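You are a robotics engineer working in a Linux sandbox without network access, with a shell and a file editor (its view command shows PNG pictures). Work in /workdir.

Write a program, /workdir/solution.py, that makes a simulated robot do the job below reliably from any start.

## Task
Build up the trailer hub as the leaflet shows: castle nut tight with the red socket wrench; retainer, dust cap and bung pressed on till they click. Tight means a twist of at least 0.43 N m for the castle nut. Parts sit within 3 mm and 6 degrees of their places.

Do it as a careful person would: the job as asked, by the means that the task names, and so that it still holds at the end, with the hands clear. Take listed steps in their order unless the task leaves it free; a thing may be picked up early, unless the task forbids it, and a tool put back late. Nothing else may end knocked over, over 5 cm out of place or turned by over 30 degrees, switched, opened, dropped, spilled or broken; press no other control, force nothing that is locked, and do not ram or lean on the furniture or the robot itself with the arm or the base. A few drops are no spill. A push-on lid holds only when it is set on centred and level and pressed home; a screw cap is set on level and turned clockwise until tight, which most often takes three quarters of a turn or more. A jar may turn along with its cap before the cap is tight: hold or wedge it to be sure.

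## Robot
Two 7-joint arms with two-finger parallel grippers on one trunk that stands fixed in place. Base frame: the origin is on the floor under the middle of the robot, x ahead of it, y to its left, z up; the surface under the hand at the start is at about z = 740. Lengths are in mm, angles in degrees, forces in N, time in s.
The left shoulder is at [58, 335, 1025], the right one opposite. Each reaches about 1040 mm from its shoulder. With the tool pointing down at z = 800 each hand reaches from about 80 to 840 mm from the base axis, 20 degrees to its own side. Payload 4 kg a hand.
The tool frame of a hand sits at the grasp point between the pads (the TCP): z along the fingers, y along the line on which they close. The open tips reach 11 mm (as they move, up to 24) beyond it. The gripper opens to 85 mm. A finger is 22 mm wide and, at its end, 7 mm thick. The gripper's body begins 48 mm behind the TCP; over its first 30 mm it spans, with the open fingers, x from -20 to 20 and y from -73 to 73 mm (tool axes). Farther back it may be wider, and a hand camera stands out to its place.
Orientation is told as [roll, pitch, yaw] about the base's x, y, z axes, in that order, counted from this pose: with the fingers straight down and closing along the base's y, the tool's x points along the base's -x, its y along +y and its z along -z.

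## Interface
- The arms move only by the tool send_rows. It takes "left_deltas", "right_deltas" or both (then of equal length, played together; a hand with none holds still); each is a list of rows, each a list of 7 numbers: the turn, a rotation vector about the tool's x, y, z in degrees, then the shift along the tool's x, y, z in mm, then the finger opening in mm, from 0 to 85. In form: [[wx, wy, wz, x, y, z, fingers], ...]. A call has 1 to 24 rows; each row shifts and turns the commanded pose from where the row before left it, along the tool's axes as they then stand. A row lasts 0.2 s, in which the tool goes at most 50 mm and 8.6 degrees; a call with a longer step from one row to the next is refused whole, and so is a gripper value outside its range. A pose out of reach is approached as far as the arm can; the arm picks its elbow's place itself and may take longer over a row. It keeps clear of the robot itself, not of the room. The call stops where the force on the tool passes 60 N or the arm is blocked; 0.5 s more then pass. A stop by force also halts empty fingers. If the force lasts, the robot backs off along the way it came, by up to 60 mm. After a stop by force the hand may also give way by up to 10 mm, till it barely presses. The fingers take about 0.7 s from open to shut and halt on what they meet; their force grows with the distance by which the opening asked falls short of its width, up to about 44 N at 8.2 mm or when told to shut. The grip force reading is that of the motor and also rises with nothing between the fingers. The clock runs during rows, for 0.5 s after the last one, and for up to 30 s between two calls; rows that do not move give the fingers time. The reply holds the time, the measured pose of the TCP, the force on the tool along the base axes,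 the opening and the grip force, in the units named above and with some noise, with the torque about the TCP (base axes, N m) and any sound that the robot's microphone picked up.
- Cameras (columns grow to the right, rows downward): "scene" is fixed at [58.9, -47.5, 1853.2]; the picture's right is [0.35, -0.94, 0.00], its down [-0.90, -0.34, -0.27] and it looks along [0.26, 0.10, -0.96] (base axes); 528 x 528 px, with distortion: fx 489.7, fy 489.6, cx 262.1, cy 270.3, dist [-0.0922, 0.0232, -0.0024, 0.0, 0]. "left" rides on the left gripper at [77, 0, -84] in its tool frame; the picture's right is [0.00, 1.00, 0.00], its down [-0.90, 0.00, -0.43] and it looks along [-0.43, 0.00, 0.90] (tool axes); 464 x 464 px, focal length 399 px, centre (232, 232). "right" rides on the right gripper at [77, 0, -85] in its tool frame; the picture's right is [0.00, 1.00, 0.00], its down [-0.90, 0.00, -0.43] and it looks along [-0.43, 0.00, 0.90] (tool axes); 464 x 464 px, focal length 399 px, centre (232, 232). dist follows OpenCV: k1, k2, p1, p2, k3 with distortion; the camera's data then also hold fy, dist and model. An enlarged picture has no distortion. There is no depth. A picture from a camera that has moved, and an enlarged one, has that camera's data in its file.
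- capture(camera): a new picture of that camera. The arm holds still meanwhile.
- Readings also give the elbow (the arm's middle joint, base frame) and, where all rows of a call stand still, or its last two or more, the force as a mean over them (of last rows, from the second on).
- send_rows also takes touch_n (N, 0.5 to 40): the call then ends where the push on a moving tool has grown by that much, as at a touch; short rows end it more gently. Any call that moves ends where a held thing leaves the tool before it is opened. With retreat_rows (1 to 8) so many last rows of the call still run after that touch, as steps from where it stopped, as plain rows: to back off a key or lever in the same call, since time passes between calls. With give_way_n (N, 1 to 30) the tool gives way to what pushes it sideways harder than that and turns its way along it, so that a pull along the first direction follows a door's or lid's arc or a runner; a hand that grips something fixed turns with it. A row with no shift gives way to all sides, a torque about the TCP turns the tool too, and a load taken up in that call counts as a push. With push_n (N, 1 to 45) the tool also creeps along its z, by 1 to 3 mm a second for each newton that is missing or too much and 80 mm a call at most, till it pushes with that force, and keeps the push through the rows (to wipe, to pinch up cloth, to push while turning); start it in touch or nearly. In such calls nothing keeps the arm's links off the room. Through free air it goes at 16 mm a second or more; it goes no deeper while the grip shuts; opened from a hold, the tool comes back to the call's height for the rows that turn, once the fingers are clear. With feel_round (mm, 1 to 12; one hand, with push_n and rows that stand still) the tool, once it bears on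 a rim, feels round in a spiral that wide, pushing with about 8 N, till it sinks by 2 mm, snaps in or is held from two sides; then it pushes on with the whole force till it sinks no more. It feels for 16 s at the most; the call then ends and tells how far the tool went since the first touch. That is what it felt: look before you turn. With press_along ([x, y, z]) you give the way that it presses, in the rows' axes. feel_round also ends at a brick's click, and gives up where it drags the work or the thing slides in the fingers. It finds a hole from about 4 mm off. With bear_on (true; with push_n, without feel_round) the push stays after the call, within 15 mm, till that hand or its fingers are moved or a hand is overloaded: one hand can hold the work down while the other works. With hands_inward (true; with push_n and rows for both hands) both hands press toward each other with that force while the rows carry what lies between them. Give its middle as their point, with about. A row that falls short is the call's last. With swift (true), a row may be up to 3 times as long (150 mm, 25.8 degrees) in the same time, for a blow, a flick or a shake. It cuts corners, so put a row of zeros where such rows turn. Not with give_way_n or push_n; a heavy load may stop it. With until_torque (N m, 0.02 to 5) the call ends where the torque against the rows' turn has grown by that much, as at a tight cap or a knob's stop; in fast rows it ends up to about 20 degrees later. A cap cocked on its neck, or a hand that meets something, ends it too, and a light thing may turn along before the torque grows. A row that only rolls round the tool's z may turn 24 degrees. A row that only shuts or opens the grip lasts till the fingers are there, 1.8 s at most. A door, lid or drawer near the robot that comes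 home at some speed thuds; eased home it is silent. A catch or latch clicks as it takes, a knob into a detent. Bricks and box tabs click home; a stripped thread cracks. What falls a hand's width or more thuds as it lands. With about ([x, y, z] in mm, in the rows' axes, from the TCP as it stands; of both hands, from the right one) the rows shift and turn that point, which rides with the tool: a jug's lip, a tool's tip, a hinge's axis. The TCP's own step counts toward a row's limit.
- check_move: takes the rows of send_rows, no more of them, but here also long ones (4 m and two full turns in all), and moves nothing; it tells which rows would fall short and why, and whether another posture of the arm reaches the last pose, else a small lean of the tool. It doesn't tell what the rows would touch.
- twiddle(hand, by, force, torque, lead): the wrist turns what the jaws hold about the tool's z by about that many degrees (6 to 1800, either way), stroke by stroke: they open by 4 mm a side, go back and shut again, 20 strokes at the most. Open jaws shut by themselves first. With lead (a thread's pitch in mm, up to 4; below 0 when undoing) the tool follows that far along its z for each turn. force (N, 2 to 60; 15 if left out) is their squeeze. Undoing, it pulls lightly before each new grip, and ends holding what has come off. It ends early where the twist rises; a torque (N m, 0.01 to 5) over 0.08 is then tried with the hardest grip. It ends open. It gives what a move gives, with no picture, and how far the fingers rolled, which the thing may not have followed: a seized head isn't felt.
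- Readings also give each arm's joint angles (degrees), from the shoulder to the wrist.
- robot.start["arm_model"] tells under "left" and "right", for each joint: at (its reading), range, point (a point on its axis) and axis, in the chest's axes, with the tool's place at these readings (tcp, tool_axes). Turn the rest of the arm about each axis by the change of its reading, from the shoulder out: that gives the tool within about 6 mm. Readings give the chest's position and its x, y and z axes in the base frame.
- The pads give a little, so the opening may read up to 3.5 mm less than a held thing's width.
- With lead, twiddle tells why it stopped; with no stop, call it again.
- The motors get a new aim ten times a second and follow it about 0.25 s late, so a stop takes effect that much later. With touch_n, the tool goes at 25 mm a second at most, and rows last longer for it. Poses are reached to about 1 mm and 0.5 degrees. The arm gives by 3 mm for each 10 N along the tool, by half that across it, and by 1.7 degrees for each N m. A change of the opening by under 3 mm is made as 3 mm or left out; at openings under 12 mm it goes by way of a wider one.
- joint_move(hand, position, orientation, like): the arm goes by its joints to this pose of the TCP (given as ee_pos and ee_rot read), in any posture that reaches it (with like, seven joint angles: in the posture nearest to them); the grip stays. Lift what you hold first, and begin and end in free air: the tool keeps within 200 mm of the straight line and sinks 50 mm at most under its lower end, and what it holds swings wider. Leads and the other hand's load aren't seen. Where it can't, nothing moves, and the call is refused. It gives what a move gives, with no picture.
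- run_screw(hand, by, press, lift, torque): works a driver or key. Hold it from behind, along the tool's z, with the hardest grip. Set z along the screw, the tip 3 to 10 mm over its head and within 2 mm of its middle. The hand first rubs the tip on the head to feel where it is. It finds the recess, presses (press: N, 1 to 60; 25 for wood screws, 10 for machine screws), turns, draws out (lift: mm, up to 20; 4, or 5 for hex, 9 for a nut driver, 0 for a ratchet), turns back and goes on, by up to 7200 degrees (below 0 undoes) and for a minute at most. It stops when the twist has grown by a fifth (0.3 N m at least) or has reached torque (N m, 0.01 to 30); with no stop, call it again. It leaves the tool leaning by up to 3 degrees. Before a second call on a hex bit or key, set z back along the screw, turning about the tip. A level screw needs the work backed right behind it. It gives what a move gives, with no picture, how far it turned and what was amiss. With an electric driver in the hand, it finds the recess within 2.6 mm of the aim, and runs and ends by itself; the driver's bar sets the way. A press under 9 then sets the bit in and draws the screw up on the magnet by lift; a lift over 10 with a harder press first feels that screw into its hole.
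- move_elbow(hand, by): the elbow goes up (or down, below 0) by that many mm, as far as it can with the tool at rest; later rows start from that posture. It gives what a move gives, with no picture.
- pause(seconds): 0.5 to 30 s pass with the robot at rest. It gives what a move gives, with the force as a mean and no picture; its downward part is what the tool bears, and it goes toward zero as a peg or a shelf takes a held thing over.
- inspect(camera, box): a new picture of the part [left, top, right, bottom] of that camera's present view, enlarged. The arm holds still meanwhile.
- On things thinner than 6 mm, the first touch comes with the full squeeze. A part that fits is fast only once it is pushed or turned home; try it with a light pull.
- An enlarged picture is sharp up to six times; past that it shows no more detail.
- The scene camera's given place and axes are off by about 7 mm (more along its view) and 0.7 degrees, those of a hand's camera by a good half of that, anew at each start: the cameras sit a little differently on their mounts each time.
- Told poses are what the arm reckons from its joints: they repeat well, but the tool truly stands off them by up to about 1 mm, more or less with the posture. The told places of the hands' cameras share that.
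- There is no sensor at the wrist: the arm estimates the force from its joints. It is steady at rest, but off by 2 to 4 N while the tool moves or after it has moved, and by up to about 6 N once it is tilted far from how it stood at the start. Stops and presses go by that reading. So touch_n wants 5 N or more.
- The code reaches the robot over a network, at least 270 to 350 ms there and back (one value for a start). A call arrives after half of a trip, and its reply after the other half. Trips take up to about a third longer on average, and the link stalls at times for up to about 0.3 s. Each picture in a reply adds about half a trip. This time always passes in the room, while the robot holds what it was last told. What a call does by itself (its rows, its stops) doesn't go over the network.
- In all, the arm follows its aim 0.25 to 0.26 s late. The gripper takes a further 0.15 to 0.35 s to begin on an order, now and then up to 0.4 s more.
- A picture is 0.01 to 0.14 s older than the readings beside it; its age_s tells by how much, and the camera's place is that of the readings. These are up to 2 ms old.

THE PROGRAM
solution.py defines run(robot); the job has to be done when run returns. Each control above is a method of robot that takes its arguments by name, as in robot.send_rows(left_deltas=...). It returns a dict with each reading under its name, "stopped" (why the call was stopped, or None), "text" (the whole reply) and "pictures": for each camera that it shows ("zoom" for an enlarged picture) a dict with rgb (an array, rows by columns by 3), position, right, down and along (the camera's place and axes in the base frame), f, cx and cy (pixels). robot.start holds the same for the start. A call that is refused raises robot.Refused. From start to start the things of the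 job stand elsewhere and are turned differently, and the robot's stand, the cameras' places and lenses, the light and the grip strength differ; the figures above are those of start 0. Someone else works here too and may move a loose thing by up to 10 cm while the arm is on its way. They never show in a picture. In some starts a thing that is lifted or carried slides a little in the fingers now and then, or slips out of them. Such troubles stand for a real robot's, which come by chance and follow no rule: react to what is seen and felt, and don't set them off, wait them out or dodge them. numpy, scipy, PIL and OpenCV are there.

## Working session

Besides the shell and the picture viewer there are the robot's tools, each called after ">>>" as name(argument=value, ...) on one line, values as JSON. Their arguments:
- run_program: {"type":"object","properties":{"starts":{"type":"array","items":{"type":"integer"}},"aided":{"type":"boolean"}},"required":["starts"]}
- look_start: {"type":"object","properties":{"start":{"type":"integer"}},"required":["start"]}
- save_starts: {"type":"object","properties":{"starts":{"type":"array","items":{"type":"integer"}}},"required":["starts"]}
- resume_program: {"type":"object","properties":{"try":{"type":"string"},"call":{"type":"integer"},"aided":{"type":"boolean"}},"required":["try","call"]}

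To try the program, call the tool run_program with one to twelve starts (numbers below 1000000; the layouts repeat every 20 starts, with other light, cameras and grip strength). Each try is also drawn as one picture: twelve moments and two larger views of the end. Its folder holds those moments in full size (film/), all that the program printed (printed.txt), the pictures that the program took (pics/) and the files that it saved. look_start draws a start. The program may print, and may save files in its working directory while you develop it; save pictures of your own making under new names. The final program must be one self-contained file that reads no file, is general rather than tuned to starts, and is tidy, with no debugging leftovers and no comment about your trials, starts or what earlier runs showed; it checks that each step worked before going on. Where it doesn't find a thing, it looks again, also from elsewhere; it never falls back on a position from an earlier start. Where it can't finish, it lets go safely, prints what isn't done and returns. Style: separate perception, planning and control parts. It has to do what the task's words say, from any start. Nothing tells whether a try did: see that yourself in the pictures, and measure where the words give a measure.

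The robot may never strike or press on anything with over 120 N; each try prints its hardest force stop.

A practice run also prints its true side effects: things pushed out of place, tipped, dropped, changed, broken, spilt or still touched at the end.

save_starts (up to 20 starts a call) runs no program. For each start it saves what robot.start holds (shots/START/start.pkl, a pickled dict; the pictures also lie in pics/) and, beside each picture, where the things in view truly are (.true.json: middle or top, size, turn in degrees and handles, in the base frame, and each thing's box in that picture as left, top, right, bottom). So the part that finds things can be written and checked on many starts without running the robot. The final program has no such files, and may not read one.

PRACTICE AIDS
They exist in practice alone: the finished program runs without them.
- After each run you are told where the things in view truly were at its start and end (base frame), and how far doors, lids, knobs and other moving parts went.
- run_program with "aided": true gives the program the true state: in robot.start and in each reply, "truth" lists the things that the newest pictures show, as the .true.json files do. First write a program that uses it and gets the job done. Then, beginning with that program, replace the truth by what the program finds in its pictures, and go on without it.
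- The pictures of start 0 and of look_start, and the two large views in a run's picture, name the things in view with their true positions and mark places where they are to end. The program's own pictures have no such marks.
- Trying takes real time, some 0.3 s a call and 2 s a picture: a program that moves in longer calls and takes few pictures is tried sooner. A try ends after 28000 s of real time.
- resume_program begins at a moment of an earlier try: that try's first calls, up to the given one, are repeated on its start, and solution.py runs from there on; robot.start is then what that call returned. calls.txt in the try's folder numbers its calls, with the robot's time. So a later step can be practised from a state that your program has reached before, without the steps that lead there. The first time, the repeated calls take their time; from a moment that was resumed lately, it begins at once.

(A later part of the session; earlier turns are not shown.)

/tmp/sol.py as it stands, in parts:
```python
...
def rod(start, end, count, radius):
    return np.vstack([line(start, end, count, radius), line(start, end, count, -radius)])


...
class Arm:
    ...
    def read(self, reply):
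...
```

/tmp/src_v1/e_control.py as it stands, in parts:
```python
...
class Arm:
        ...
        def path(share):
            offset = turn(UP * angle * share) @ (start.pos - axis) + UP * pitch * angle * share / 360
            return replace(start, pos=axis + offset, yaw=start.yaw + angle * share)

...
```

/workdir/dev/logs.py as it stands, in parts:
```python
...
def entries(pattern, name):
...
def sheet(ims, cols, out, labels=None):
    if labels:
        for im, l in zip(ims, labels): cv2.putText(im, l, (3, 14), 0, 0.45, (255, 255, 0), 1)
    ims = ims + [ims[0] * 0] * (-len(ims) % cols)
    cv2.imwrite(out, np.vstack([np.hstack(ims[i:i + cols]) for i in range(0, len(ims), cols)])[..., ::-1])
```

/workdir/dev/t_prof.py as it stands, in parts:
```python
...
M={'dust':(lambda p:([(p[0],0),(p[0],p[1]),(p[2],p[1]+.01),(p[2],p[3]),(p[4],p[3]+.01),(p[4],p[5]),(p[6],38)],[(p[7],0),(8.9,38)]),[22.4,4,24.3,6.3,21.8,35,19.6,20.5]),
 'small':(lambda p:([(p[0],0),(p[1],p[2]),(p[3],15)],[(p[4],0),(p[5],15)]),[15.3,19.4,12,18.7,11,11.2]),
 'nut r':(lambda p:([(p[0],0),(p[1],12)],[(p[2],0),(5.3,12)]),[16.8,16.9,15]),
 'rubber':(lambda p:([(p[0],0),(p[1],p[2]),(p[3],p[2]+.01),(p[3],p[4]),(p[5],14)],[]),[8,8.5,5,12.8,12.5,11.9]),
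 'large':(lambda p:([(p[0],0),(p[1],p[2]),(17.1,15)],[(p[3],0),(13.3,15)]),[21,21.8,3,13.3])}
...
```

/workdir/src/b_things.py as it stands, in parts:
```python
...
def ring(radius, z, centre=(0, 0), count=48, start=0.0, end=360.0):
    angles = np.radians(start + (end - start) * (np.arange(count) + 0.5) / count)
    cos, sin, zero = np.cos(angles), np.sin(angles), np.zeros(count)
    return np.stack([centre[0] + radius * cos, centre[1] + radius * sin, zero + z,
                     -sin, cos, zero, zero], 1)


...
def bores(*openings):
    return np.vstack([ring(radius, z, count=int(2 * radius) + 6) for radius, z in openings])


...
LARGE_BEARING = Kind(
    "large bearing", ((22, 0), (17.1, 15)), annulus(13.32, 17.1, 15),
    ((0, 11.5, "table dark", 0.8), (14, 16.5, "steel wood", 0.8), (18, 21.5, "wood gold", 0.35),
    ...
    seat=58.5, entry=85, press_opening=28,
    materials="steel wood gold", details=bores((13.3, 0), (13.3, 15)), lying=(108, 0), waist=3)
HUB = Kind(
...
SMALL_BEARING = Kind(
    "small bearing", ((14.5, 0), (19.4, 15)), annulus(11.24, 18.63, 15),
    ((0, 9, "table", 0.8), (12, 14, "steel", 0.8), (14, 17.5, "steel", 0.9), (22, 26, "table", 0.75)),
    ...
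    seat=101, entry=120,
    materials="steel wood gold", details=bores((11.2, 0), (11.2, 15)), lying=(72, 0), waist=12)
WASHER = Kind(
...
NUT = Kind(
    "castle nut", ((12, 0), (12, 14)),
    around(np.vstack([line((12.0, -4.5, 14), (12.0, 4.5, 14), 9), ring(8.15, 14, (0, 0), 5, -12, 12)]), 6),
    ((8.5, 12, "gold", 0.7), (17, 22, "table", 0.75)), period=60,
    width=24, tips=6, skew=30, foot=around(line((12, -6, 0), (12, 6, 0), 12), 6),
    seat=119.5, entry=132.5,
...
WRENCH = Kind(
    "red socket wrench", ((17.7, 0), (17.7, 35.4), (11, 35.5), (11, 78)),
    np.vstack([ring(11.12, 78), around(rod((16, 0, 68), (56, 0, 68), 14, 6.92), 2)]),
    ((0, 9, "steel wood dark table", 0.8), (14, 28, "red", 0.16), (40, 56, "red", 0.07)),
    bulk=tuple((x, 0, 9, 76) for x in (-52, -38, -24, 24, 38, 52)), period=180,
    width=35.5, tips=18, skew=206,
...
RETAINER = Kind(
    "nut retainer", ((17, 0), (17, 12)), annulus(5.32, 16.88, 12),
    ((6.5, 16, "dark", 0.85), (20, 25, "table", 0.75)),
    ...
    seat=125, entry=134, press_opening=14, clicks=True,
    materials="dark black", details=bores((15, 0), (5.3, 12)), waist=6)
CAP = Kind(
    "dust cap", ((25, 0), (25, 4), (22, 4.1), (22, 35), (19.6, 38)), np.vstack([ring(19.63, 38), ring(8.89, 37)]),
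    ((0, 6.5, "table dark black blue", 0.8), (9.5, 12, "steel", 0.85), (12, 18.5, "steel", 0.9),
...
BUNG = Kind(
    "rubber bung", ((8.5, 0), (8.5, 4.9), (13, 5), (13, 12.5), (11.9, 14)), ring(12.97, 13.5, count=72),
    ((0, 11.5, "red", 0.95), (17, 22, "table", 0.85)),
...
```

```bash
cd /workdir; cat src/f_job.py
```

```text
# ======================================================================================
# The job
# ======================================================================================

TIGHT_TWIST = 0.9
SEAT_SLACK = 2.0


class Scene:
    """What is known about the table."""

    def __init__(self):
        self.spindle = None
        self.fixtures = {}
        self.bare = []
        self.loose = {}         # by kind, the things as they were last seen standing
        self.fallen = {}        # by kind, where a thing that fell is to be looked for
        self.fitted = []
        self.mistaken = []

    def wanted(self):
        """The kinds that should be standing about."""
        return [kind for kind in LOOSE
                if kind not in self.fallen and all(part.kind is not kind for part in self.fitted)]

    def note(self, sightings):
        """Take the best sighting of each kind; one place holds one thing only."""
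        accepted = []
        for thing in sorted(sightings, key=lambda sighting: -sighting.match):
            taken = any(other.kind is thing.kind or self.covers(other, thing.pos) for other in accepted)
            mistaken = any(other.kind is thing.kind and apart(other.pos, thing.pos) < 12 for other in self.mistaken)
            on_spindle = self.spindle is not None and apart(thing.pos, self.spindle.pos) < 70
            known = self.loose.get(thing.kind)
            least = 0.5 if known and apart(known.pos, thing.pos) > 15 else 0.3
            if thing.match >= least and not (taken or mistaken or on_spindle):
                accepted.append(thing)
                self.loose[thing.kind] = thing
        if WASHER in self.loose:
            self.fixtures["stand"] = np.array([[*(self.loose[WASHER].pos + 4 * UP), STAND_RADIUS]])
        return [thing.kind for thing in accepted]

    @staticmethod
    def covers(thing, place):
        return any(apart(cylinder, place) < cylinder[3] + 5 for cylinder in cylinders_of(thing))

    def obstacles(self, kind):
        """Everything that the hand must keep clear of while it handles this kind."""
        things = [self.spindle, *self.fitted, *(thing for thing in self.loose.values() if thing.kind is not kind)]
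        on_stand = kind is WASHER and kind not in self.fallen
        fixtures = [rows for name, rows in self.fixtures.items() if not (name == "stand" and on_stand)]
        return np.vstack([cylinders_of(thing) for thing in things] + fixtures)

    def others(self, kind):
        """Cylinders round the things that might be taken for this kind."""
        things = [*self.fitted, *(thing for thing in self.loose.values() if thing.kind is not kind)]
        return np.vstack([cylinders_of(self.spindle)[:2], *map(cylinders_of, things)])

    def floors(self, place):
        """The levels on which a thing may have come to rest near a place."""
        return [TABLE_Z] + [TABLE_Z + 10] * (apart(place, self.spindle.pos) < 110)

    @property
    def stack_top(self):
        return max(thing.top[2] for thing in (self.spindle, *self.fitted))


class Job:
    def __init__(self, robot):
        self.arms = [Arm(robot, "left"), Arm(robot, "right")]
        self.scene = Scene()
        self.axes = {}
        self.homes = {}
        self.hold = None
        self.surveys = 0
        self.nut_is_tight = False

    def use(self, arm):
        """One arm works at a time; the other waits at its side."""
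        for other in self.arms:
            if other is not arm:
                other.park()
        self.arm = arm

    @property
    def axis(self):
        """The spindle's axis, as the working arm measures it."""
        return self.axes[self.arm.side]

    # ---- getting to know the table

    def survey(self):
        """Look over the whole table with both hands' cameras. Gives the views."""
        scene, views = self.scene, []
        for arm in sorted(self.arms, key=lambda arm: arm is not self.arm):
            self.use(arm)
            arm.asked_opening = 85.0
            for pose in arm.reach.lookouts(self.surveys):
                arm.travel(pose)
                views.append(arm.look())
        self.surveys += 1
        if scene.spindle is None:
            plates = [thing for view in views for thing in spot(view, [SPINDLE]) if thing.match > GOOD_MATCH]
            scene.spindle = max(plates, key=lambda thing: thing.match, default=None)
            scene.bare = bare_places(views)
        if scene.spindle is not None and "leaflet" not in scene.fixtures:
            foot = leaflet_foot(views, scene.spindle.pos[0])
            if foot is not None:
                scene.fixtures["leaflet"] = leaflet_cylinders(foot)
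        scene.note([thing for view in views for thing in spot(view, scene.wanted())])
        dbg('survey', [(k.name[:6], round(t.match, 2)) for k, t in scene.loose.items()])
        return views

    def measure_spindle(self, arm):
        """Calibrate an arm's camera on the spindle, and measure the spindle's axis with it."""
        self.use(arm)
        spindle = self.scene.spindle
        for rolls in ((60, 300, 180), (90, 270, 170)):
            plates, tips = [], []
            for roll in rolls:
                pose = arm.reach.pose(at_height(spindle.pos, TRAVEL_Z), roll)
                arm.travel(pose.shifted(15 * pose.rot[:, 0]))
                plates.append(arm.look())
                tips.append(arm.look_at(spindle.top, 16))
            correction, found = calibrate(plates, tips, spindle)
            tip = locate_tip(tips[-1], found, 1.8)
            if found.match > GOOD_MATCH:
                arm.correction, self.scene.spindle = correction, found
                self.axes[arm.side] = (found.pos + tip.pos) / 2 if tip.match > GOOD_MATCH else found.pos
                dbg('axis', arm.side, self.axes[arm.side], found.yaw)
                return
        raise Trouble("the spindle can't be measured")

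    def prepare(self):
        for arm in self.arms:
            arm.park()
        while self.scene.spindle is None and self.surveys < 3:
            self.survey()
        if self.scene.spindle is None:
            raise Trouble("the spindle isn't to be seen")
        for arm in self.arms[::-1]:
            self.measure_spindle(arm)

    # ---- finding a thing

    def choose_grasp(self, thing, arms):
        obstacles = self.scene.obstacles(thing.kind)
        choices = [(merit + 2 * (arm is self.arm), arm, pose) for arm in arms
                   for merit, pose in grasp_choices(arm.reach, thing, obstacles)]
        if not choices:
            raise Trouble(f"the {thing.kind.name} is out of reach")
        _, arm, pose = max(choices, key=lambda choice: choice[0])
        dbg('  grasp', arm.side, thing.pos, 'roll', round(arm.reach.roll(pose)), 'lean', pose.lean[1], 'gap', round(clearance(pose, thing.kind.width + FINGER_ROOM, obstacles)))
        return arm, pose

    def hover_over(self, thing):
        """Bring the hand that suits a thing over it, and look."""
        arm, pose = self.choose_grasp(thing, self.arms)
        self.use(arm)
        arm.asked_opening = 85.0
        above = pose.at(TRAVEL_Z)
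        arm.travel(arm.reach.eased(above.shifted(25 * above.rot[:, 0])) or arm.reach.eased(above))
        view = arm.look()
        return view, self.scene.note(spot(view, self.scene.wanted()))

    def find_standing(self, kind):
        """Find a thing that stands as it was laid out, and end with a hand over it. Gives it, or None."""
        loose, last_survey = self.scene.loose, self.surveys + 3
        for _ in range(8):
            while kind not in loose and self.surveys < last_survey:
                self.survey()
            if kind not in loose:
                break
            thing = loose[kind]
            if kind not in self.hover_over(thing)[1]:
                dbg('  not there', kind.name)
                del loose[kind]
            elif apart(loose[kind].pos, thing.pos) < 20:
                return loose[kind]
        return None

    def find_fallen(self, kind):
        """Find a thing that fell, however it lies, and end with a hand over it. Gives it, or None."""
        scene = self.scene
        views = [self.hover_over(Thing(kind, at_height(scene.fallen[kind], TABLE_Z)))[0]]
        for _ in range(4):
            strays = [stray for view in views for stray in spot_strays(view, kind, scene.others(kind))]
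            for place, _ in sorted(strays, key=lambda stray: -stray[1])[:4]:
                self.hover_over(Thing(kind, at_height(place, TABLE_Z)))
                view = self.arm.look_at(place, max(kind.extent, kind.radius) + 25)
                thing = locate_fallen(view, kind, place, scene.floors(place))
                dbg('  fallen?', place, round(thing.match, 2), round(thing.tilt), err(thing))
                if thing.match > GOOD_MATCH:
                    scene.fallen[kind] = thing.middle
                    return thing
            views = self.survey()
        return None

    # ---- taking things and putting them down

    def try_grasp(self, thing, pose):
        """Close the fingers on a thing, from about this pose. Tells whether it is held."""
        arm, kind = self.arm, thing.kind
        opening = kind.width + FINGER_ROOM
        depth = kind.height - kind.tips + 12 if thing.upright else kind.radius + 20
        arm.asked_opening = opening
        ready = pose.shifted(-depth * pose.rot[:, 2] if abs(pose.lean[1]) > 20 else depth * UP)
        arm.travel(arm.reach.eased(ready.at(max(TRAVEL_Z, ready.pos[2]))) or ready.at(TRAVEL_Z))
        if arm.feel_to(ready, touch=10.0, step=20.0):
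            return False
        seen = locate(arm.look_at(thing.top if thing.upright else thing.middle, kind.extent + 8), thing, 8)
        dbg('  close', round(seen.match, 2), err(seen), 'moved', seen.pos - thing.pos)
        if seen.match < 0.5:
            if seen.match > 0.3:
                self.scene.mistaken.append(thing)
            return False
        yaw = min(grasp_yaws(arm.reach, seen), key=lambda choice: abs(choice - pose.yaw))
        if seen.upright and not kind.period:
            yaw = pose.yaw
            seen = seen.moved(rotation=(yaw - seen.yaw) * seen.axis)
        approach, pose = ready.pos - pose.pos, grasp_pose(seen, yaw, pose.lean[1])
        arm.settle(pose.shifted(approach), within=0.5)
        if arm.feel_to(pose) and arm.pose.pos[2] > pose.pos[2] + 2:
            return False
        arm.settle(pose, within=0.5)
        arm.set_fingers(kind.squeeze)
        dbg('  gripped', arm.pose.pos - pose.pos, arm.opening, arm.force)
        slack = 2.5 if seen.upright else 0.25 * kind.width
        if not (kind.squeeze or kind.width) - slack - 0.5 < arm.opening < kind.width + slack:
            arm.set_fingers(opening)
            return False
        hold = seen.seen_from(arm.pose)
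        self.hold, arm.carrying = hold.moved((0, -hold.waist[1], 0)), True
        self.homes.setdefault(kind, seen)
        self.scene.loose.pop(kind, None)
        return True

    def take(self, kind):
        """Get a thing into a hand, upright."""
        scene = self.scene
        for _ in range(12):
            thing = self.find_fallen(kind) if kind in scene.fallen else self.find_standing(kind)
            if thing is None:
                raise Trouble(f"the {kind.name} isn't to be seen")
            if not thing.upright:
                self.tip_over(thing)
            elif self.try_grasp(thing, self.choose_grasp(thing, [self.arm])[1]):
                scene.fallen.pop(kind, None)
                self.arm.move(self.arm.aim.shifted(CARRY_GAP * UP), step=8.0)
                return
            dbg('  not yet')
            self.arm.rise(step=15.0)
        raise Trouble(f"the {kind.name} can't be grasped")

    def tip_over(self, thing):
        """Tip a fallen thing on towards upright or, if there is no room for that, lay it where there is."""
        arm, obstacles = self.arm, self.scene.obstacles(thing.kind)
        pose, angle = tipping_choice(arm.reach, thing, obstacles) or (self.choose_grasp(thing, [arm])[1], 0)
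        dbg('  tip', round(thing.tilt), 'roll', round(arm.reach.roll(pose)), 'lean', pose.lean[1], angle)
        if not self.try_grasp(thing, pose):
            return
        if angle:
            arm.follow(tipping_way(self.hold.carried_by(arm.pose), arm.aim, angle), step=8.0, turn_step=4.0)
        else:
            pose = tipping_spot(arm.reach, self.hold, arm.pose, obstacles, self.scene.bare)
            if pose is None:
                raise Trouble(f"there is no room to set the {thing.kind.name} upright")
            arm.move(arm.aim.shifted(CARRY_GAP * UP), step=8.0)
            self.carry_to(pose.shifted(CARRY_GAP * UP))
        self.scene.fallen[thing.kind] = self.set_down()

    def check_hold(self):
        """See how the held thing lies in the fingers now."""
        arm, kind = self.arm, self.hold.kind
        if arm.opening < (kind.squeeze or kind.width) - 6:
            raise Slipped()
        carried = self.hold.carried_by(arm.pose)
        view = arm.look() if kind.height > 50 else arm.look_at(carried.top, kind.width / 2 + 10)
        seen = locate_held(view.seen_from(arm.pose), self.hold, arm.opening)
        dbg('  hold', round(seen.match, 2), seen.pos - self.hold.pos, err(seen.carried_by(arm.pose)))
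        if seen.match > GOOD_MATCH:
            self.hold = seen
        elif kind.squeeze and seen.match < 0.3:
            raise Slipped()

    def carry_to(self, pose):
        arm, scene = self.arm, self.scene
        obstacles = scene.obstacles(self.hold.kind)
        if any(kind not in scene.loose and kind is not self.hold.kind for kind in scene.wanted()):
            obstacles = np.vstack([obstacles, (*pose.pos[:2], TABLE_Z + WRENCH.height, 1000)])
        way = carrying_way(arm.reach, self.hold, arm.aim, pose, obstacles)
        dbg('  carry', [round(p.pos[2]) for p in way[::3]])
        if arm.follow(way, step=15.0) or np.linalg.norm(arm.pose.pos - way[-1].pos) > 10:
            dbg('  carry fell short', arm.pose.pos, arm.joints)
            arm.travel(way[-1].at(max(way[-1].pos[2], TRAVEL_Z)))
            arm.move(way[-1], step=15.0)

    def let_go(self):
        """Open the fingers. Gives the place that the thing had in them."""
        arm, thing = self.arm, self.hold.carried_by(self.arm.pose)
        self.hold, arm.carrying = None, False
        arm.set_fingers(thing.kind.width + 12)
        return thing.middle

    def set_down(self):
        """Lower the held thing till it touches, let it go and draw the hand back. Gives its place."""
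        arm = self.arm
        drop = self.hold.carried_by(arm.pose).lowest - TABLE_Z + 8
        arm.feel_to(arm.aim.shifted(-drop * UP), touch=6.0, step=2.0)
        dbg('  set down', round(self.hold.carried_by(arm.pose).lowest - TABLE_Z, 1), arm.force)
        place = self.let_go()
        arm.move(arm.aim.shifted(-40 * arm.aim.rot[:, 2]), step=10.0)
        return place

    def put_back(self):
        """Stand the held thing where it was first taken from, turned as it was."""
        arm, home = self.arm, self.homes[self.hold.kind]
        yaw = arm.reach.nearest_yaw(home.pos, home.yaw - skew_of(self.hold), 360)
        self.carry_to(carrying_pose(self.hold, home.pos + CARRY_GAP * UP, yaw))
        self.check_hold()
        arm.settle(carrying_pose(self.hold, home.pos + 12 * UP, yaw), within=0.7)
        self.set_down()
        self.scene.loose[home.kind] = home
        arm.rise(step=15.0)

    # ---- fitting things on the spindle

    @property
    def held_height(self):
        return self.hold.carried_by(self.arm.pose).pos[2] - TABLE_Z

    def lower_onto_spindle(self, yaw=None, roll=180.0):
        """Lower the held thing as far as it goes by itself, turned to `yaw` if that matters."""
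        arm, kind = self.arm, self.hold.kind

        def over_spindle(gap):
            hand_yaw = arm.reach.pose(self.axis, roll).yaw
            if yaw is not None:
                period = NUT.period if kind is WRENCH else kind.period
                hand_yaw = arm.reach.nearest_yaw(self.axis, yaw - skew_of(self.hold), period, roll)
            return carrying_pose(self.hold, at_height(self.axis, self.scene.stack_top + gap), hand_yaw)

        self.carry_to(over_spindle(CARRY_GAP))
        for _ in range(3):
            self.check_hold()
            start = over_spindle(6)
            arm.settle(start)
            lowest = start.pos[2] - (self.held_height - kind.seat) - 4
            end = start.at(max(lowest, self.scene.spindle.top[2] - PALM_DEPTH))
            arm.feel_to(end)
            dbg('  lowered', round(self.held_height, 1), arm.pose.pos - start.pos, arm.force)
            for width in (2.0, 4.0):
                if self.held_height > kind.entry:
                    arm.feel_for_hole(width)
                    arm.feel_to(arm.aim.at(end.pos[2]))
                    dbg('  felt', round(self.held_height, 1), arm.pose.pos - start.pos, arm.force)
            if self.held_height <= kind.entry:
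                return
            arm.rise(start.pos[2] + 10, step=10.0)
        raise Trouble(f"the {kind.name} doesn't go onto the spindle")

    def see_on_spindle(self, kind):
        """Look at the part that was put on last."""
        arm = self.arm
        top = TABLE_Z + kind.seat + kind.height
        z = max(self.scene.stack_top, top) + 45
        arm.rise(z, step=15.0)
        arm.asked_opening = 85.0
        arm.move(Pose(at_height(self.axis, z), arm.aim.yaw))
        seen = locate_on_spindle(arm.look_at(at_height(self.axis, top + 5), kind.extent + 10), kind, self.axis)
        dbg('  seen', round(seen.match, 2), 'over seat', round(seen.pos[2] - TABLE_Z - kind.seat, 1), err(seen))
        return seen

    def put_on(self, kind):
        """Get a part onto the spindle, also if it falls on the way."""
        for _ in range(5):
            try:
                self.take(kind)
                self.arm.clicked = False
                if kind is NUT:
                    self.lower_onto_spindle(roll=self.arm.reach.wound_up)
                    self.start_nut()
                else:
                    self.lower_onto_spindle(self.scene.spindle.yaw + 45 if kind is HUB else None)
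            except Slipped:
                dbg('  SLIPPED', self.arm.pose.pos, self.arm.opening)
            place = self.let_go()
            if apart(place, self.axis) < 30 and self.see_on_spindle(kind).match > ON_SPINDLE_MATCH:
                return
            self.scene.fallen[kind] = place
        raise Trouble(f"the {kind.name} keeps falling")

    def press_home(self, kind, force):
        """Press a part down with the finger tips. Gives how far over its seat it ends."""
        arm = self.arm
        top = at_height(self.axis, TABLE_Z + kind.seat + kind.height)
        home = pressing_pose(arm.reach, kind, top)
        start = home.shifted(UP * (max(self.scene.stack_top - top[2], 0) + 12))
        arm.asked_opening = kind.press_opening
        arm.move(start)
        arm.settle(start)
        arm.feel_to(home.shifted(-3 * UP), touch=6.0)
        left = arm.press(force, until_click=kind.clicks) - home.pos[2]
        arm.rise(start.pos[2], step=15.0)
        return left

    def seat(self, kind):
        """Press a part home, and see that it sits there."""
        for force in (kind.press_force, 46.0, 53.0, 53.0):
            left = self.press_home(kind, force)
            dbg('  left', round(left, 1))
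            if self.arm.clicked if kind.clicks else left < SEAT_SLACK:
                seen = self.see_on_spindle(kind)
                if seen.match > ON_SPINDLE_MATCH:
                    return seen
        raise Trouble(f"the {kind.name} doesn't go home")

    def start_nut(self):
        """Give the nut its first turn while it is still held level."""
        arm = self.arm
        arm.move(arm.aim.shifted(-0.5 * UP))
        arm.turn_about(self.hold.carried_by(arm.pose).pos, -arm.clockwise_room(), THREAD_PITCH)
        dbg('  started', round(self.held_height, 1), arm.force, arm.twist)

    def run_nut_down(self):
        """Turn the nut down its thread with the fingers, till it is about to meet the washer."""
        arm = self.arm
        for _ in range(6):
            seen = self.see_on_spindle(NUT)
            gap = seen.pos[2] - TABLE_Z - NUT.seat
            if gap < SEAT_SLACK:
                return seen
            yaw = arm.reach.nearest_yaw(self.axis, seen.yaw - NUT.skew, NUT.period)
            pose = grasp_pose(Thing(NUT, at_height(self.axis, seen.pos[2])), yaw, 0.0)
            arm.asked_opening = NUT.width + 12
            arm.move(pose.shifted(25 * UP))
            arm.settle(pose.shifted(25 * UP))
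            arm.feel_to(pose)
            arm.settle(pose)
            arm.twiddle(np.clip(360 * (gap - 1) / THREAD_PITCH, 180, 1080))
        raise Trouble("the castle nut doesn't run down its thread")

    def fit(self, kind):
        self.put_on(kind)
        seen = self.run_nut_down() if kind is NUT else self.seat(kind)
        self.scene.fitted.append(Thing(kind, at_height(self.axis, TABLE_Z + kind.seat), turn(UP * seen.yaw)))

    # ---- the wrench

    def pull_wrench(self):
        """Turn the wrench clockwise as far as the wrist goes, or till the nut is tight. Tells which."""
        arm = self.arm
        socket, idle = self.hold.carried_by(arm.pose).pos, arm.steady_twist()
        twist, nudges = 0.0, 0
        while arm.clockwise_room() > 3 and twist < TIGHT_TWIST:
            if nudges:
                nudges -= 1
                arm.turn_about(socket, -1.0)
            elif arm.turn_about(socket, -min(arm.clockwise_room(), 19), turn_step=0.8,
                                until_torque=TIGHT_TWIST - twist):
                nudges = 4
            twist = arm.steady_twist() - idle
            dbg('  turned', round(arm.pose.yaw, 1), round(twist, 2), nudges)
        arm.turn_about(socket, 1.5 + 2.5 * max(twist, 0))
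        dbg('  eased', round(arm.pose.yaw, 1), round(arm.twist - idle, 2), arm.force)
        return twist >= TIGHT_TWIST

    def work_wrench(self, nut_yaw):
        """Set the held wrench on the nut and pull, stroke after stroke, till the nut is tight."""
        arm = self.arm
        for _ in range(4):
            if self.nut_is_tight:
                return
            self.lower_onto_spindle(nut_yaw, arm.reach.wound_up)
            arm.move(arm.aim.shifted(0.7 * UP))
            self.nut_is_tight = self.pull_wrench()
            arm.rise(arm.pose.pos[2] + 40, step=8.0)
            self.check_hold()
            nut_yaw = self.hold.carried_by(arm.pose).yaw - 2.0

    def tighten_nut(self):
        """Tighten the nut with the wrench, and stand the wrench where it was."""
        for _ in range(5):
            try:
                nut_yaw = self.see_on_spindle(NUT).yaw
                self.take(WRENCH)
                self.work_wrench(nut_yaw)
                self.put_back()
                break
            except Slipped:
                dbg('  SLIPPED', self.arm.pose.pos, self.arm.opening)
                self.scene.fallen[WRENCH] = self.let_go()
        if not self.nut_is_tight:
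            raise Trouble("the castle nut doesn't get tight")

    # ---- the whole

    def build(self):
        self.prepare()
        for kind in PARTS:
            dbg('==', kind.name)
            self.fit(kind)
            if kind is NUT:
                dbg('== wrench')
                self.tighten_nut()
        for arm in self.arms:
            arm.park()


def run(robot):
    Job(robot).build()
```

```bash
cd /workdir; for f in dev/build.sh dev/dbg.py dev/res.py dev/logs.py dev/t_prof.py dev/t_fall.py dev/x2.py dev/x1.py; do echo "#### $f"; cat $f; done; nproc
```

```text
#### dev/build.sh
#!/bin/bash
# build.sh [extra dev file]
cd /workdir; cat src/[a-z]_*.py > /tmp/sol.py
if [ -n "$1" ]; then cat /tmp/sol.py "$@" > solution.py; else cp /tmp/sol.py solution.py; fi
python3 -m py_compile solution.py
#### dev/dbg.py


# ---------------- development only
import pickle, traceback, io, base64
np.set_printoptions(precision=1, suppress=True, linewidth=220, legacy='1.25')
VERBOSE = False
TRUTH = {}; CLOCK = [0, 0]; LOG = []; CK = {}
OUT = io.StringIO()
def dbg(*a): print('%4.0f' % CLOCK[0], *[round(x, 2) if isinstance(x, float) else x for x in a], file=OUT)
def tru(kind):
    t = TRUTH.get(kind.name)
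    return t and (t['centre'], t['yaw'], t['tilt'])
def err(thing):
    t = TRUTH.get(thing.kind.name)
    if not t: return ''
    e = thing.pos + thing.axis * thing.kind.height / 2 - t['centre']
    return 'e(%.1f %.1f %.1f%s t%d)' % (*e, ' y%.0f' % wrap(thing.yaw - t['yaw'] + 45 * (thing.kind is HUB), thing.kind.period) if thing.kind.period else '', t['tilt'])
class Spy:
    def __init__(s, r): s.r = r; s.start = r.start; s.Refused = r.Refused
    def __getattr__(s, n):
        def f(**k):
            CLOCK[1] += 1
            r = getattr(s.r, n)(**k)
            CLOCK[0] = r.get('time', CLOCK[0])
            if r.get('pictures'):
                for t in r.get('truth', []): TRUTH[t['name']] = t
            h = [l for l in r.get('text', '').splitlines() if l.startswith('heard')]
            if h: dbg('   ', h)
            return r
        return f
def _rec(name):
    f = globals()[name]
    def g(view, *a):
        LOG.append((name, {k: v for k, v in view.__dict__.items() if k in ('rgb', 'focal', 'centre', 'pos', 'rot')},
                    [(x.kind.name, x.pos, x.rot) if isinstance(x, Thing) else x.name if isinstance(x, Kind) else x for x in a], dict(TRUTH), CLOCK[0]))
        return f(view, *a)
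    globals()[name] = g
_rec('locate_held'); _rec('locate_on_spindle'); _rec('locate_fallen')
KINDS = {k.name: k for k in LOOSE + (SPINDLE,)}
def _enc(x):
    if isinstance(x, Kind): return ('#k', x.name)
    if isinstance(x, Thing): return ('#t', x.kind.name, x.pos, x.rot, x.match)
    if isinstance(x, dict): return {_enc(k): _enc(v) for k, v in x.items()}
    if isinstance(x, list): return [_enc(v) for v in x]
    return x
def _dec(x):
    if isinstance(x, tuple) and len(x) and isinstance(x[0], str) and x[0] == '#k': return KINDS[x[1]]
    if isinstance(x, tuple) and len(x) and isinstance(x[0], str) and x[0] == '#t': return Thing(KINDS[x[1]], *x[2:])
    if isinstance(x, dict): return {_dec(k): _dec(v) for k, v in x.items()}
    if isinstance(x, list): return [_dec(v) for v in x]
    return x
def checkpoint(job, label):
    while label in CK: label += '+'
    CK[label] = pickle.dumps(dict(call=CLOCK[1], t=CLOCK[0], scene=_enc(job.scene.__dict__), side=job.arm.side,
        job=_enc({k: v for k, v in job.__dict__.items() if k not in ('arms', 'arm', 'scene', 'robot')}),
        arms=[dict(correction=a.correction, asked_opening=a.asked_opening, carrying=a.carrying) for a in job.arms]))
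def _ck(name):
    f = getattr(Job, name)
    def g(job, *a, **k):
        kind = a[0] if a and isinstance(a[0], Kind) else job.hold.kind if job.hold else None
        checkpoint(job, name + ('_' + kind.name.replace(' ', '_') if kind else ''))
        return f(job, *a, **k)
    setattr(Job, name, g)
for _n in ('fit', 'tighten_nut', 'lower_onto_spindle', 'seat', 'run_nut_down', 'put_back', 'pull_wrench'): _ck(_n)
def restore(robot, blob):
    st = pickle.loads(base64.b64decode(blob)); CLOCK[1] = st['call']
    s = dict(robot.pause(seconds=0.5)); s['pictures'] = {}
    for side in ('left', 'right'): s['pictures'][side] = robot.capture(camera=side)['pictures'][side]
    robot.start = s
    job = Job(robot); job.arm = job.arms[st['side'] == 'right']
    job.scene.__dict__.update(_dec(st['scene'])); job.__dict__.update(_dec(st['job']))
    for a, d in zip(job.arms, st['arms']): a.__dict__.update(d)
    return job
main = run
def run(robot):
    try: main(Spy(robot))
    except Exception: print(traceback.format_exc()[-400:]); dbg(traceback.format_exc())
    open('dbg.txt', 'w').write(OUT.getvalue())
    pickle.dump(LOG, open('log.pkl', 'wb')); pickle.dump(CK, open('ck.pkl', 'wb'))
#### dev/res.py
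# res.py RUN [label [experiment.py]]: list checkpoints, or build a resuming solution.py
import sys, glob, pickle, base64, subprocess
d = glob.glob('/workdir/runs/%s*' % sys.argv[1])[0]; ck = pickle.load(open(d + '/ck.pkl', 'rb'))
if len(sys.argv) < 3:
    print([(k, pickle.loads(v)['call'], round(pickle.loads(v)['t'])) for k, v in ck.items()]); sys.exit()
v = ck[sys.argv[2]]
open('/tmp/blob.py', 'w').write('BLOB = %r\ndef main(robot): exp(restore(robot, BLOB))\n' % base64.b64encode(v))
subprocess.run(['/workdir/dev/build.sh', 'dev/dbg.py', '/tmp/blob.py', sys.argv[3] if len(sys.argv) > 3 else 'dev/x1.py'])
print(d, 'call', pickle.loads(v)['call'], 't', pickle.loads(v)['t'])
#### dev/logs.py
import sys, glob, pickle, numpy as np, cv2
sys.path.insert(0, '/tmp'); import importlib, sol
from sol import *
sol.dbg = lambda *a: None
np.set_printoptions(precision=1, suppress=True, linewidth=220, legacy='1.25')
KINDS = {k.name: k for k in LOOSE + (SPINDLE,)}
def entries(pattern, name):
    for d in sorted(glob.glob('/workdir/runs/%s' % pattern)):
        try: log = pickle.load(open(d + '/log.pkl', 'rb'))
        except Exception: continue
        for e in log:
            if e[0] != name: continue
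            v = View.__new__(View); v.__dict__.update(e[1])
            a = [Thing(KINDS[x[0]], x[1], x[2]) if isinstance(x, tuple) and isinstance(x[0], str) else KINDS[x] if isinstance(x, str) else x for x in e[2]]
            yield d.split('/')[-1], v, a, e[3], e[4]
def draw(v, outline, things, size=400):
    k = size / v.rgb.shape[0]; im = cv2.resize(v.rgb, None, fx=k, fy=k, interpolation=cv2.INTER_AREA if k < 1 else cv2.INTER_CUBIC).copy()
    for t, c in zip(things, ((0, 255, 0), (255, 0, 255), (255, 255, 0))):
        for p in (v.project(trace(v, outline, t)[0]) + 0.5) * k: cv2.circle(im, (int(p[0]), int(p[1])), 1, c, -1)
    return im
def sheet(ims, cols, out, labels=None):
    if labels:
        for im, l in zip(ims, labels): cv2.putText(im, l, (3, 14), 0, 0.45, (255, 255, 0), 1)
    ims = ims + [ims[0] * 0] * (-len(ims) % cols)
    cv2.imwrite(out, np.vstack([np.hstack(ims[i:i + cols]) for i in range(0, len(ims), cols)])[..., ::-1])
#### dev/t_prof.py
from logs import *
import sys, sol
np.set_printoptions(precision=2)
def edges(profile, holes):
    rings=[ring(r,z,count=40) for r,z in list(profile)+list(holes)]
    sides=[rod((0,0,a),(0,0,b),8,np.linspace(r0,r1,8)) for (r0,a),(r1,b) in zip(profile,profile[1:]) if b-a>5]
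    return np.vstack(rings+sides)
def mask(view,thing,E,profile):
    points=(trace(view,E,thing)[0]-thing.pos)@thing.rot; sight=unit((view.pos-thing.pos)@thing.rot-points)
    x,y,z=(points[:,None]+sight[:,None]*np.geomspace(1,60,14)[:,None]).T; r,h=np.array(profile).T
    return np.all(np.hypot(x,y)>np.interp(z,h,r,0,0)-0.15,axis=0)
M={'dust':(lambda p:([(p[0],0),(p[0],p[1]),(p[2],p[1]+.01),(p[2],p[3]),(p[4],p[3]+.01),(p[4],p[5]),(p[6],38)],[(p[7],0),(8.9,38)]),[22.4,4,24.3,6.3,21.8,35,19.6,20.5]),
 'small':(lambda p:([(p[0],0),(p[1],p[2]),(p[3],15)],[(p[4],0),(p[5],15)]),[15.3,19.4,12,18.7,11,11.2]),
 'nut r':(lambda p:([(p[0],0),(p[1],12)],[(p[2],0),(5.3,12)]),[16.8,16.9,15]),
 'rubber':(lambda p:([(p[0],0),(p[1],p[2]),(p[3],p[2]+.01),(p[3],p[4]),(p[5],14)],[]),[8,8.5,5,12.8,12.5,11.9]),
 'large':(lambda p:([(p[0],0),(p[1],p[2]),(17.1,15)],[(p[3],0),(13.3,15)]),[21,21.8,3,13.3])}
ims=[]
for name in sys.argv[1].split(','):
    f,p=M[name]; p=np.array(p,float); D=[]
    for run,v,a,tr,t in entries('03[678]*','zoom'):
        g=a[0]
        if not g.kind.name.startswith(name) or (run.startswith('036') and name!='nut r'): continue
        if name=='large':
            if t>170: continue
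            m=v.materials['steel']; c=ndimage.center_of_mass(m); d=v.rot@vec((c[1]-v.centre[0])/v.focal,(c[0]-v.centre[1])/v.focal,1)
            g=Thing(g.kind,v.level_with(v.pos+d,755),turn((0,180,0)))
        E=edges(*f(p)); g=search(v,E[mask(v,g,E,f(p)[0])],g,0.5,level_shifts(8,.5)); D.append([v,g])
    p0=p.copy()
    for it in range(6):
        E=edges(*f(p)); ms=[mask(v,g,E,f(p)[0]) for v,g in D]
        ed=[nearest_edges(v,E[m],g,(3.5 if it<3 else 2.5)) for (v,g),m in zip(D,ms)]
        def mv(g,x): return g.moved((x[0],x[1],x[2]),(x[3],x[4],x[5]),g.middle)
        def res(x):
            E=edges(*f(x[:len(p)])); X=x[len(p):].reshape(-1,6)
            return np.concatenate([misfit(v,E[m],mv(g,xx),e) for (v,g),m,e,xx in zip(D,ms,ed,X)]+[1.0*(x[:len(p)]-p0),(X*(0,0,8,.5,.5,.1)).ravel()])
        x=least_squares(res,np.r_[p,np.zeros(6*len(D))],loss='soft_l1').x; p=x[:len(p)]
        for d,xx in zip(D,x[len(p):].reshape(-1,6)): d[1]=mv(d[1],xx)
    E=edges(*f(p)); print(name,p,[(round(g.tilt),round(match_of(v,E[mask(v,g,E,f(p)[0])],g),2)) for v,g in D])
    for v,g in D[:4]:
        im=draw(v,E[mask(v,g,E,f(p)[0])],[g],560); ims.append(im[130:430,130:430].copy() if name!='large' else im[130:430,:300].copy())
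sheet(ims,4,'/tmp/h.png')
#### dev/t_fall.py
from logs import *
import sys,time
want=sys.argv[1].split(','); ims=[];lab=[]
size=int(sys.argv[2]) if len(sys.argv)>2 else 300
for run,v,a,tr,t in entries('03[678]*','zoom'):
    g=a[0]; k=g.kind
    if not any(k.name.startswith(w) for w in want): continue
    if run.startswith('036') and k is not RETAINER and k is not NUT: continue
    place=g.middle
    if k is LARGE_BEARING: place=vec(383,515,747) if False else None
    if place is None:
        m=v.materials['steel']; c=ndimage.center_of_mass(m); d=v.rot@vec((c[1]-v.centre[0])/v.focal,(c[0]-v.centre[1])/v.focal,1); place=v.level_with(v.pos+d,750)
    t0=time.time(); f=locate_fallen(v,k,place,[740.])
    print(run,k.name,round(t),'exp',round(g.tilt),'got',round(f.tilt),round(f.match,2),f.middle-place,'low',round(f.lowest-740,1),'dir',round(bearing_of(f.axis)-bearing_of(g.axis)) if g.on_its_side else '','%.1fs'%(time.time()-t0))
    ims.append(draw(v,visible_edges(v,f),[f],size)); lab.append('%d %.2f'%(f.tilt,f.match))
sheet(ims,4,'/tmp/h.png',lab)
#### dev/x2.py
def shoot(job, thing, tag):
    arm = job.arm; kind = thing.kind
    arm.asked_opening = 85.0
    for roll in (180, 250):
        above = arm.reach.pose(at_height(thing.middle, TRAVEL_Z), roll)
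        arm.travel(above.shifted(25 * above.rot[:, 0]))
        for name, view in (('wide', arm.look()), ('zoom', arm.look_at(thing.middle, max(kind.extent, kind.radius) + 25))):
            LOG.append((name, {k: v for k, v in view.__dict__.items() if k in ('rgb', 'focal', 'centre', 'pos', 'rot')},
                        [(kind.name, thing.pos, thing.rot)], dict(TRUTH), CLOCK[0]))
    dbg(tag, kind.name, tru(kind), 'expected', thing.middle, round(thing.tilt))

_gp = grasp_pose
def grasp_pose(thing, yaw, lean):
    if abs(lean) < 20 or not thing.upright: return _gp(thing, yaw, lean)
    class T(Thing): upright = False
    return _gp(T(thing.kind, thing.pos, thing.rot), yaw, lean)
def flip(job, thing, yaw, angle):
    arm = job.arm; kind = thing.kind
    pose = grasp_pose(thing, yaw, 54 - angle)
    if not job.try_grasp(thing, pose): raise Trouble('no grasp')
    arm.follow(tipping_way(job.hold.carried_by(arm.pose), arm.aim, angle), step=8.0, turn_step=4.0)
    dbg('tipped', arm.pose.lean, arm.joints, arm.opening)
    t = job.hold.carried_by(arm.pose)
    job.set_down()
    return t.laid_on(at_height(t.middle, TABLE_Z))
_locate = locate
def locate(view, guess, half):
    s = _locate(view, guess, half)
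    if guess.upright: return replace(s, match=1.0) if s.match > 0.35 else s
    dbg('   loc', round(s.match, 2), s.pos - guess.pos)
    return s if s.match > 0.6 else replace(guess, match=1.0)
def retilt(t, tilt):
    t = t.moved(rotation=(tilt - t.tilt) * unit(np.cross(UP, t.axis)), about=t.middle); return t.laid_on(at_height(t.middle, TABLE_Z))
def main(robot):
    global grasp_yaws
    job = Job(robot); job.prepare()
    spots = {1: [(400, 480), (580, 480), (490, 560)], -1: [(580, -480)]}
    checkpoint(job, 'ready')
    for kind in (LARGE_BEARING, SEAL, BUNG, WRENCH):
      try:
        dbg('==', kind.name)
        job.take(kind); arm = job.arm; home = job.homes[kind]
        place = vec(*spots[arm.reach.sign][0], TABLE_Z)
        yaw = arm.reach.pose(place, 90).yaw
        job.carry_to(carrying_pose(job.hold, place + 20 * UP, yaw + (64 if kind is WRENCH else 0)))
        t = job.hold.carried_by(arm.pose); job.set_down(); t = t.laid_on(at_height(t.middle, TABLE_Z)); arm.rise()
        if kind is WRENCH: grasp_yaws = lambda reach, thing: [yaw]
        t = retilt(flip(job, t, yaw, 85 if kind is LARGE_BEARING else min(kind.lying[0], 95)), kind.lying[0])
        shoot(job, t, 'side')
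        if kind is WRENCH: break
        t = retilt(flip(job, t, yaw, min(180 - t.tilt, 95)), 179.9)
        shoot(job, t, 'down')
        if job.try_grasp(t, job.choose_grasp(t, [arm])[1]):
            arm.move(arm.aim.shifted(20 * UP), step=8.0)
            job.carry_to(arm.reach.eased(arm.reach.pose(at_height(home.pos, arm.aim.pos[2]), 180))); job.set_down(); arm.rise()
            job.scene.loose[kind] = home
        else: raise Trouble('x')
      except Trouble as e:
        dbg('TROUBLE', repr(e))
        if job.hold: job.let_go()
        job.arm.rise(); spots[job.arm.reach.sign].pop(0); job.scene.loose[kind] = replace(home, pos=place)
    checkpoint(job, 'end')
#### dev/x1.py
def exp(job):
    arm = job.arm; arm.carrying = False
    def rep(s):
        arm.look(); dbg(s, arm.pose.pos, arm.pose.lean, arm.opening, tru(LARGE_BEARING), err(job.hold.carried_by(arm.pose)))
    rep('start')
    arm.read(arm.robot.pause(seconds=5.0)); rep('paused')
    for z in (830, 880, 930, 960):
        arm.move(arm.reach.eased(arm.aim.at(z)), step=30.0); rep('up')
    job.carry_to(job.axis, arm.reach.pose(job.axis, 180).yaw); rep('carried')
2
```

```bash
cd /workdir/dev; sed -i 's/if b-a>5\]/if b-a>2.5]/' t_prof.py; cd ..; dev/build.sh dev/dbg.py; cd dev; python3 t_prof.py "small,rubber,nut r,large" 2>&1 | tail
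```

```text
    return np.atleast_1d(self.fun(x))
                         ~~~~~~~~^^^
    return self.f(x, *self.args, **self.kwargs)
           ~~~~~~^^^^^^^^^^^^^^^^^^^^^^^^^^^^^^
  File "/workdir/dev/t_prof.py", line 35, in res
    return np.concatenate([misfit(v,E[m],mv(g,xx),e) for (v,g),m,e,xx in zip(D,ms,ed,X)]+[1.0*(x[:len(p)]-p0),(X*(0,0,8,.5,.5,.1)).ravel()])
                                    ~^^^
IndexError: boolean index did not match indexed array along axis 0; size of axis is 216 but size of corresponding boolean axis is 232
```

```bash
cd /workdir/dev; python3 - <<'E'
s=open('t_prof.py').read()
s=s.replace("sides=[rod((0,0,a),(0,0,b),8,np.linspace(r0,r1,8)) for (r0,a),(r1,b) in zip(profile,profile[1:]) if b-a>2.5]","sides=[rod((0,0,a),(0,0,b),8,np.linspace(r0,r1,8)) for i,((r0,a),(r1,b)) in enumerate(zip(profile,profile[1:])) if i in RODS]")
s=s.replace("f,p=M[name]; p=np.array(p,float); D=[]","f,p=M[name]; p=np.array(p,float); D=[]; pr=f(p)[0]; RODS=[i for i in range(len(pr)-1) if pr[i+1][1]-pr[i][1]>4]")
open('t_prof.py','w').write(s)
E
time python3 t_prof.py "small,rubber,nut r,large" 2>&1 | tail
```

```text
small [15.22 19.61 11.16 18.83 10.79 11.41] [(72, 0.86), (73, 0.9), (178, 0.87), (178, 0.9)]
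rubber [ 7.54  8.73  5.06 12.99 12.77 11.76] [(90, 0.79), (90, 0.87), (180, 0.94), (180, 0.93)]
nut r [16.66 16.94 15.2 ] [(90, 0.83), (90, 0.85), (179, 0.9), (179, 0.85)]
large [20.81 21.24  2.43 13.71] [(178, 0.83)]
real	0m4.576s
user	0m7.840s
sys	0m0.137s
```

View /tmp/h.png

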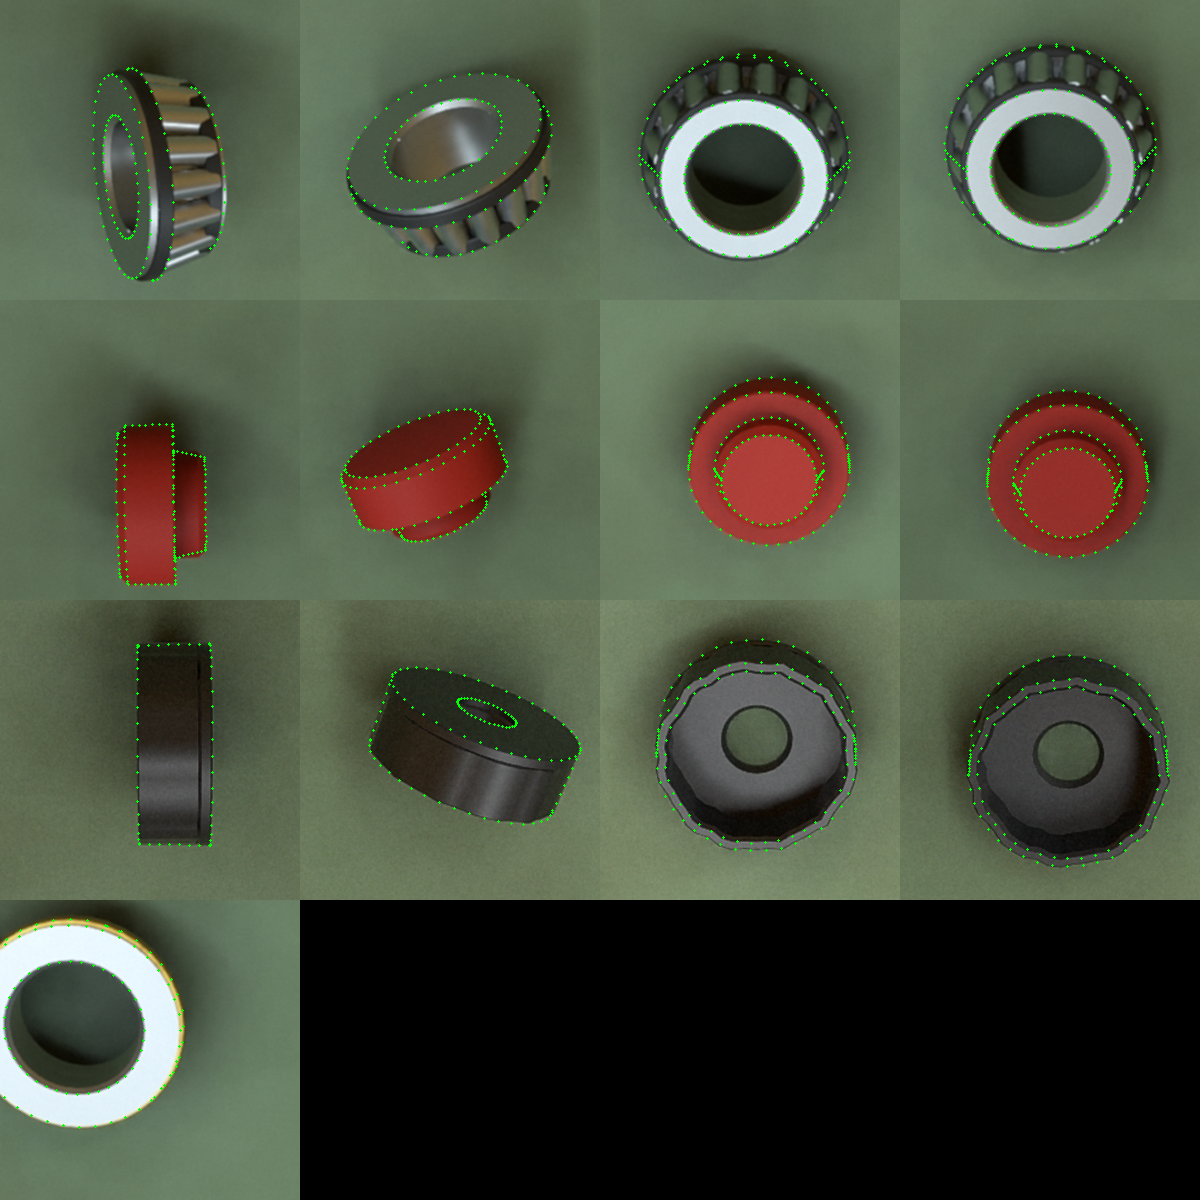

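```bash
cd /workdir; python3 - <<'E'
p='src/b_things.py'; s=open(p).read()
s=s.replace('"large bearing", ((22, 0), (17.1, 15))','"large bearing", ((20.8, 0), (21.6, 2.6), (17.1, 15))')
s=s.replace('details=bores((13.3, 0), (13.3, 15))','details=bores((13.7, 0), (13.3, 15))')
s=s.replace('"small bearing", ((14.5, 0), (19.4, 15))','"small bearing", ((15.2, 0), (19.6, 11.2), (18.8, 15))')
s=s.replace('details=bores((11.2, 0), (11.2, 15))','details=bores((10.8, 0), (11.4, 15))')
s=s.replace('"nut retainer", ((17, 0), (17, 12))','"nut retainer", ((16.7, 0), (16.9, 12))').replace('bores((15, 0), (5.3, 12))','bores((15.2, 0), (5.3, 12))')
s=s.replace('"dust cap", ((25, 0), (25, 4), (22, 4.1), (22, 35), (19.6, 38)), np.vstack([ring(19.63, 38), ring(8.89, 37)]),','"dust cap", ((22.1, 0), (22.1, 4.4), (24.3, 4.5), (24.3, 6.1), (22, 6.2), (22, 34.9), (19.4, 38)),\n    np.vstack([ring(19.63, 38), ring(8.89, 37)]),')
s=s.replace('((8.5, 0), (8.5, 4.9), (13, 5), (13, 12.5), (11.9, 14))','((7.5, 0), (8.7, 5), (13, 5.1), (13, 12.8), (11.8, 14))')
s=s.replace('((17.7, 0), (17.7, 35.4), (11, 35.5), (11, 78))','((17.7, 0), (17.7, 35.4), (11, 42), (11, 78))')
open(p,'w').write(s)
E
dev/build.sh dev/dbg.py; cd dev; cat > /tmp/t.py <<'E'
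import sys; sys.path.insert(0,'/workdir/dev')
from logs import *
ims=[]
for run,v,a,tr,t in entries('03[678]*','zoom'):
    if a[0].kind in (NUT,WRENCH):
        print(run,a[0].kind.name,round(a[0].tilt),v.rgb.shape)
        n=v.rgb.shape[0]; c=v.rgb[n//4:3*n//4,n//4:3*n//4] if a[0].kind is NUT else v.rgb
        ims.append(cv2.resize(c,(400,400),interpolation=cv2.INTER_CUBIC))
sheet(ims,4,'/tmp/h.png')
E
python3 /tmp/t.py
```

```text
036_start7 castle nut 90 (464, 464, 3)
036_start7 castle nut 90 (464, 464, 3)
036_start7 castle nut 180 (464, 464, 3)
036_start7 castle nut 180 (464, 464, 3)
037_start7 castle nut 90 (464, 464, 3)
037_start7 castle nut 90 (464, 464, 3)
037_start7 castle nut 180 (464, 464, 3)
037_start7 castle nut 180 (464, 464, 3)
038_start7 red socket wrench 100 (464, 464, 3)
038_start7 red socket wrench 100 (464, 464, 3)
```

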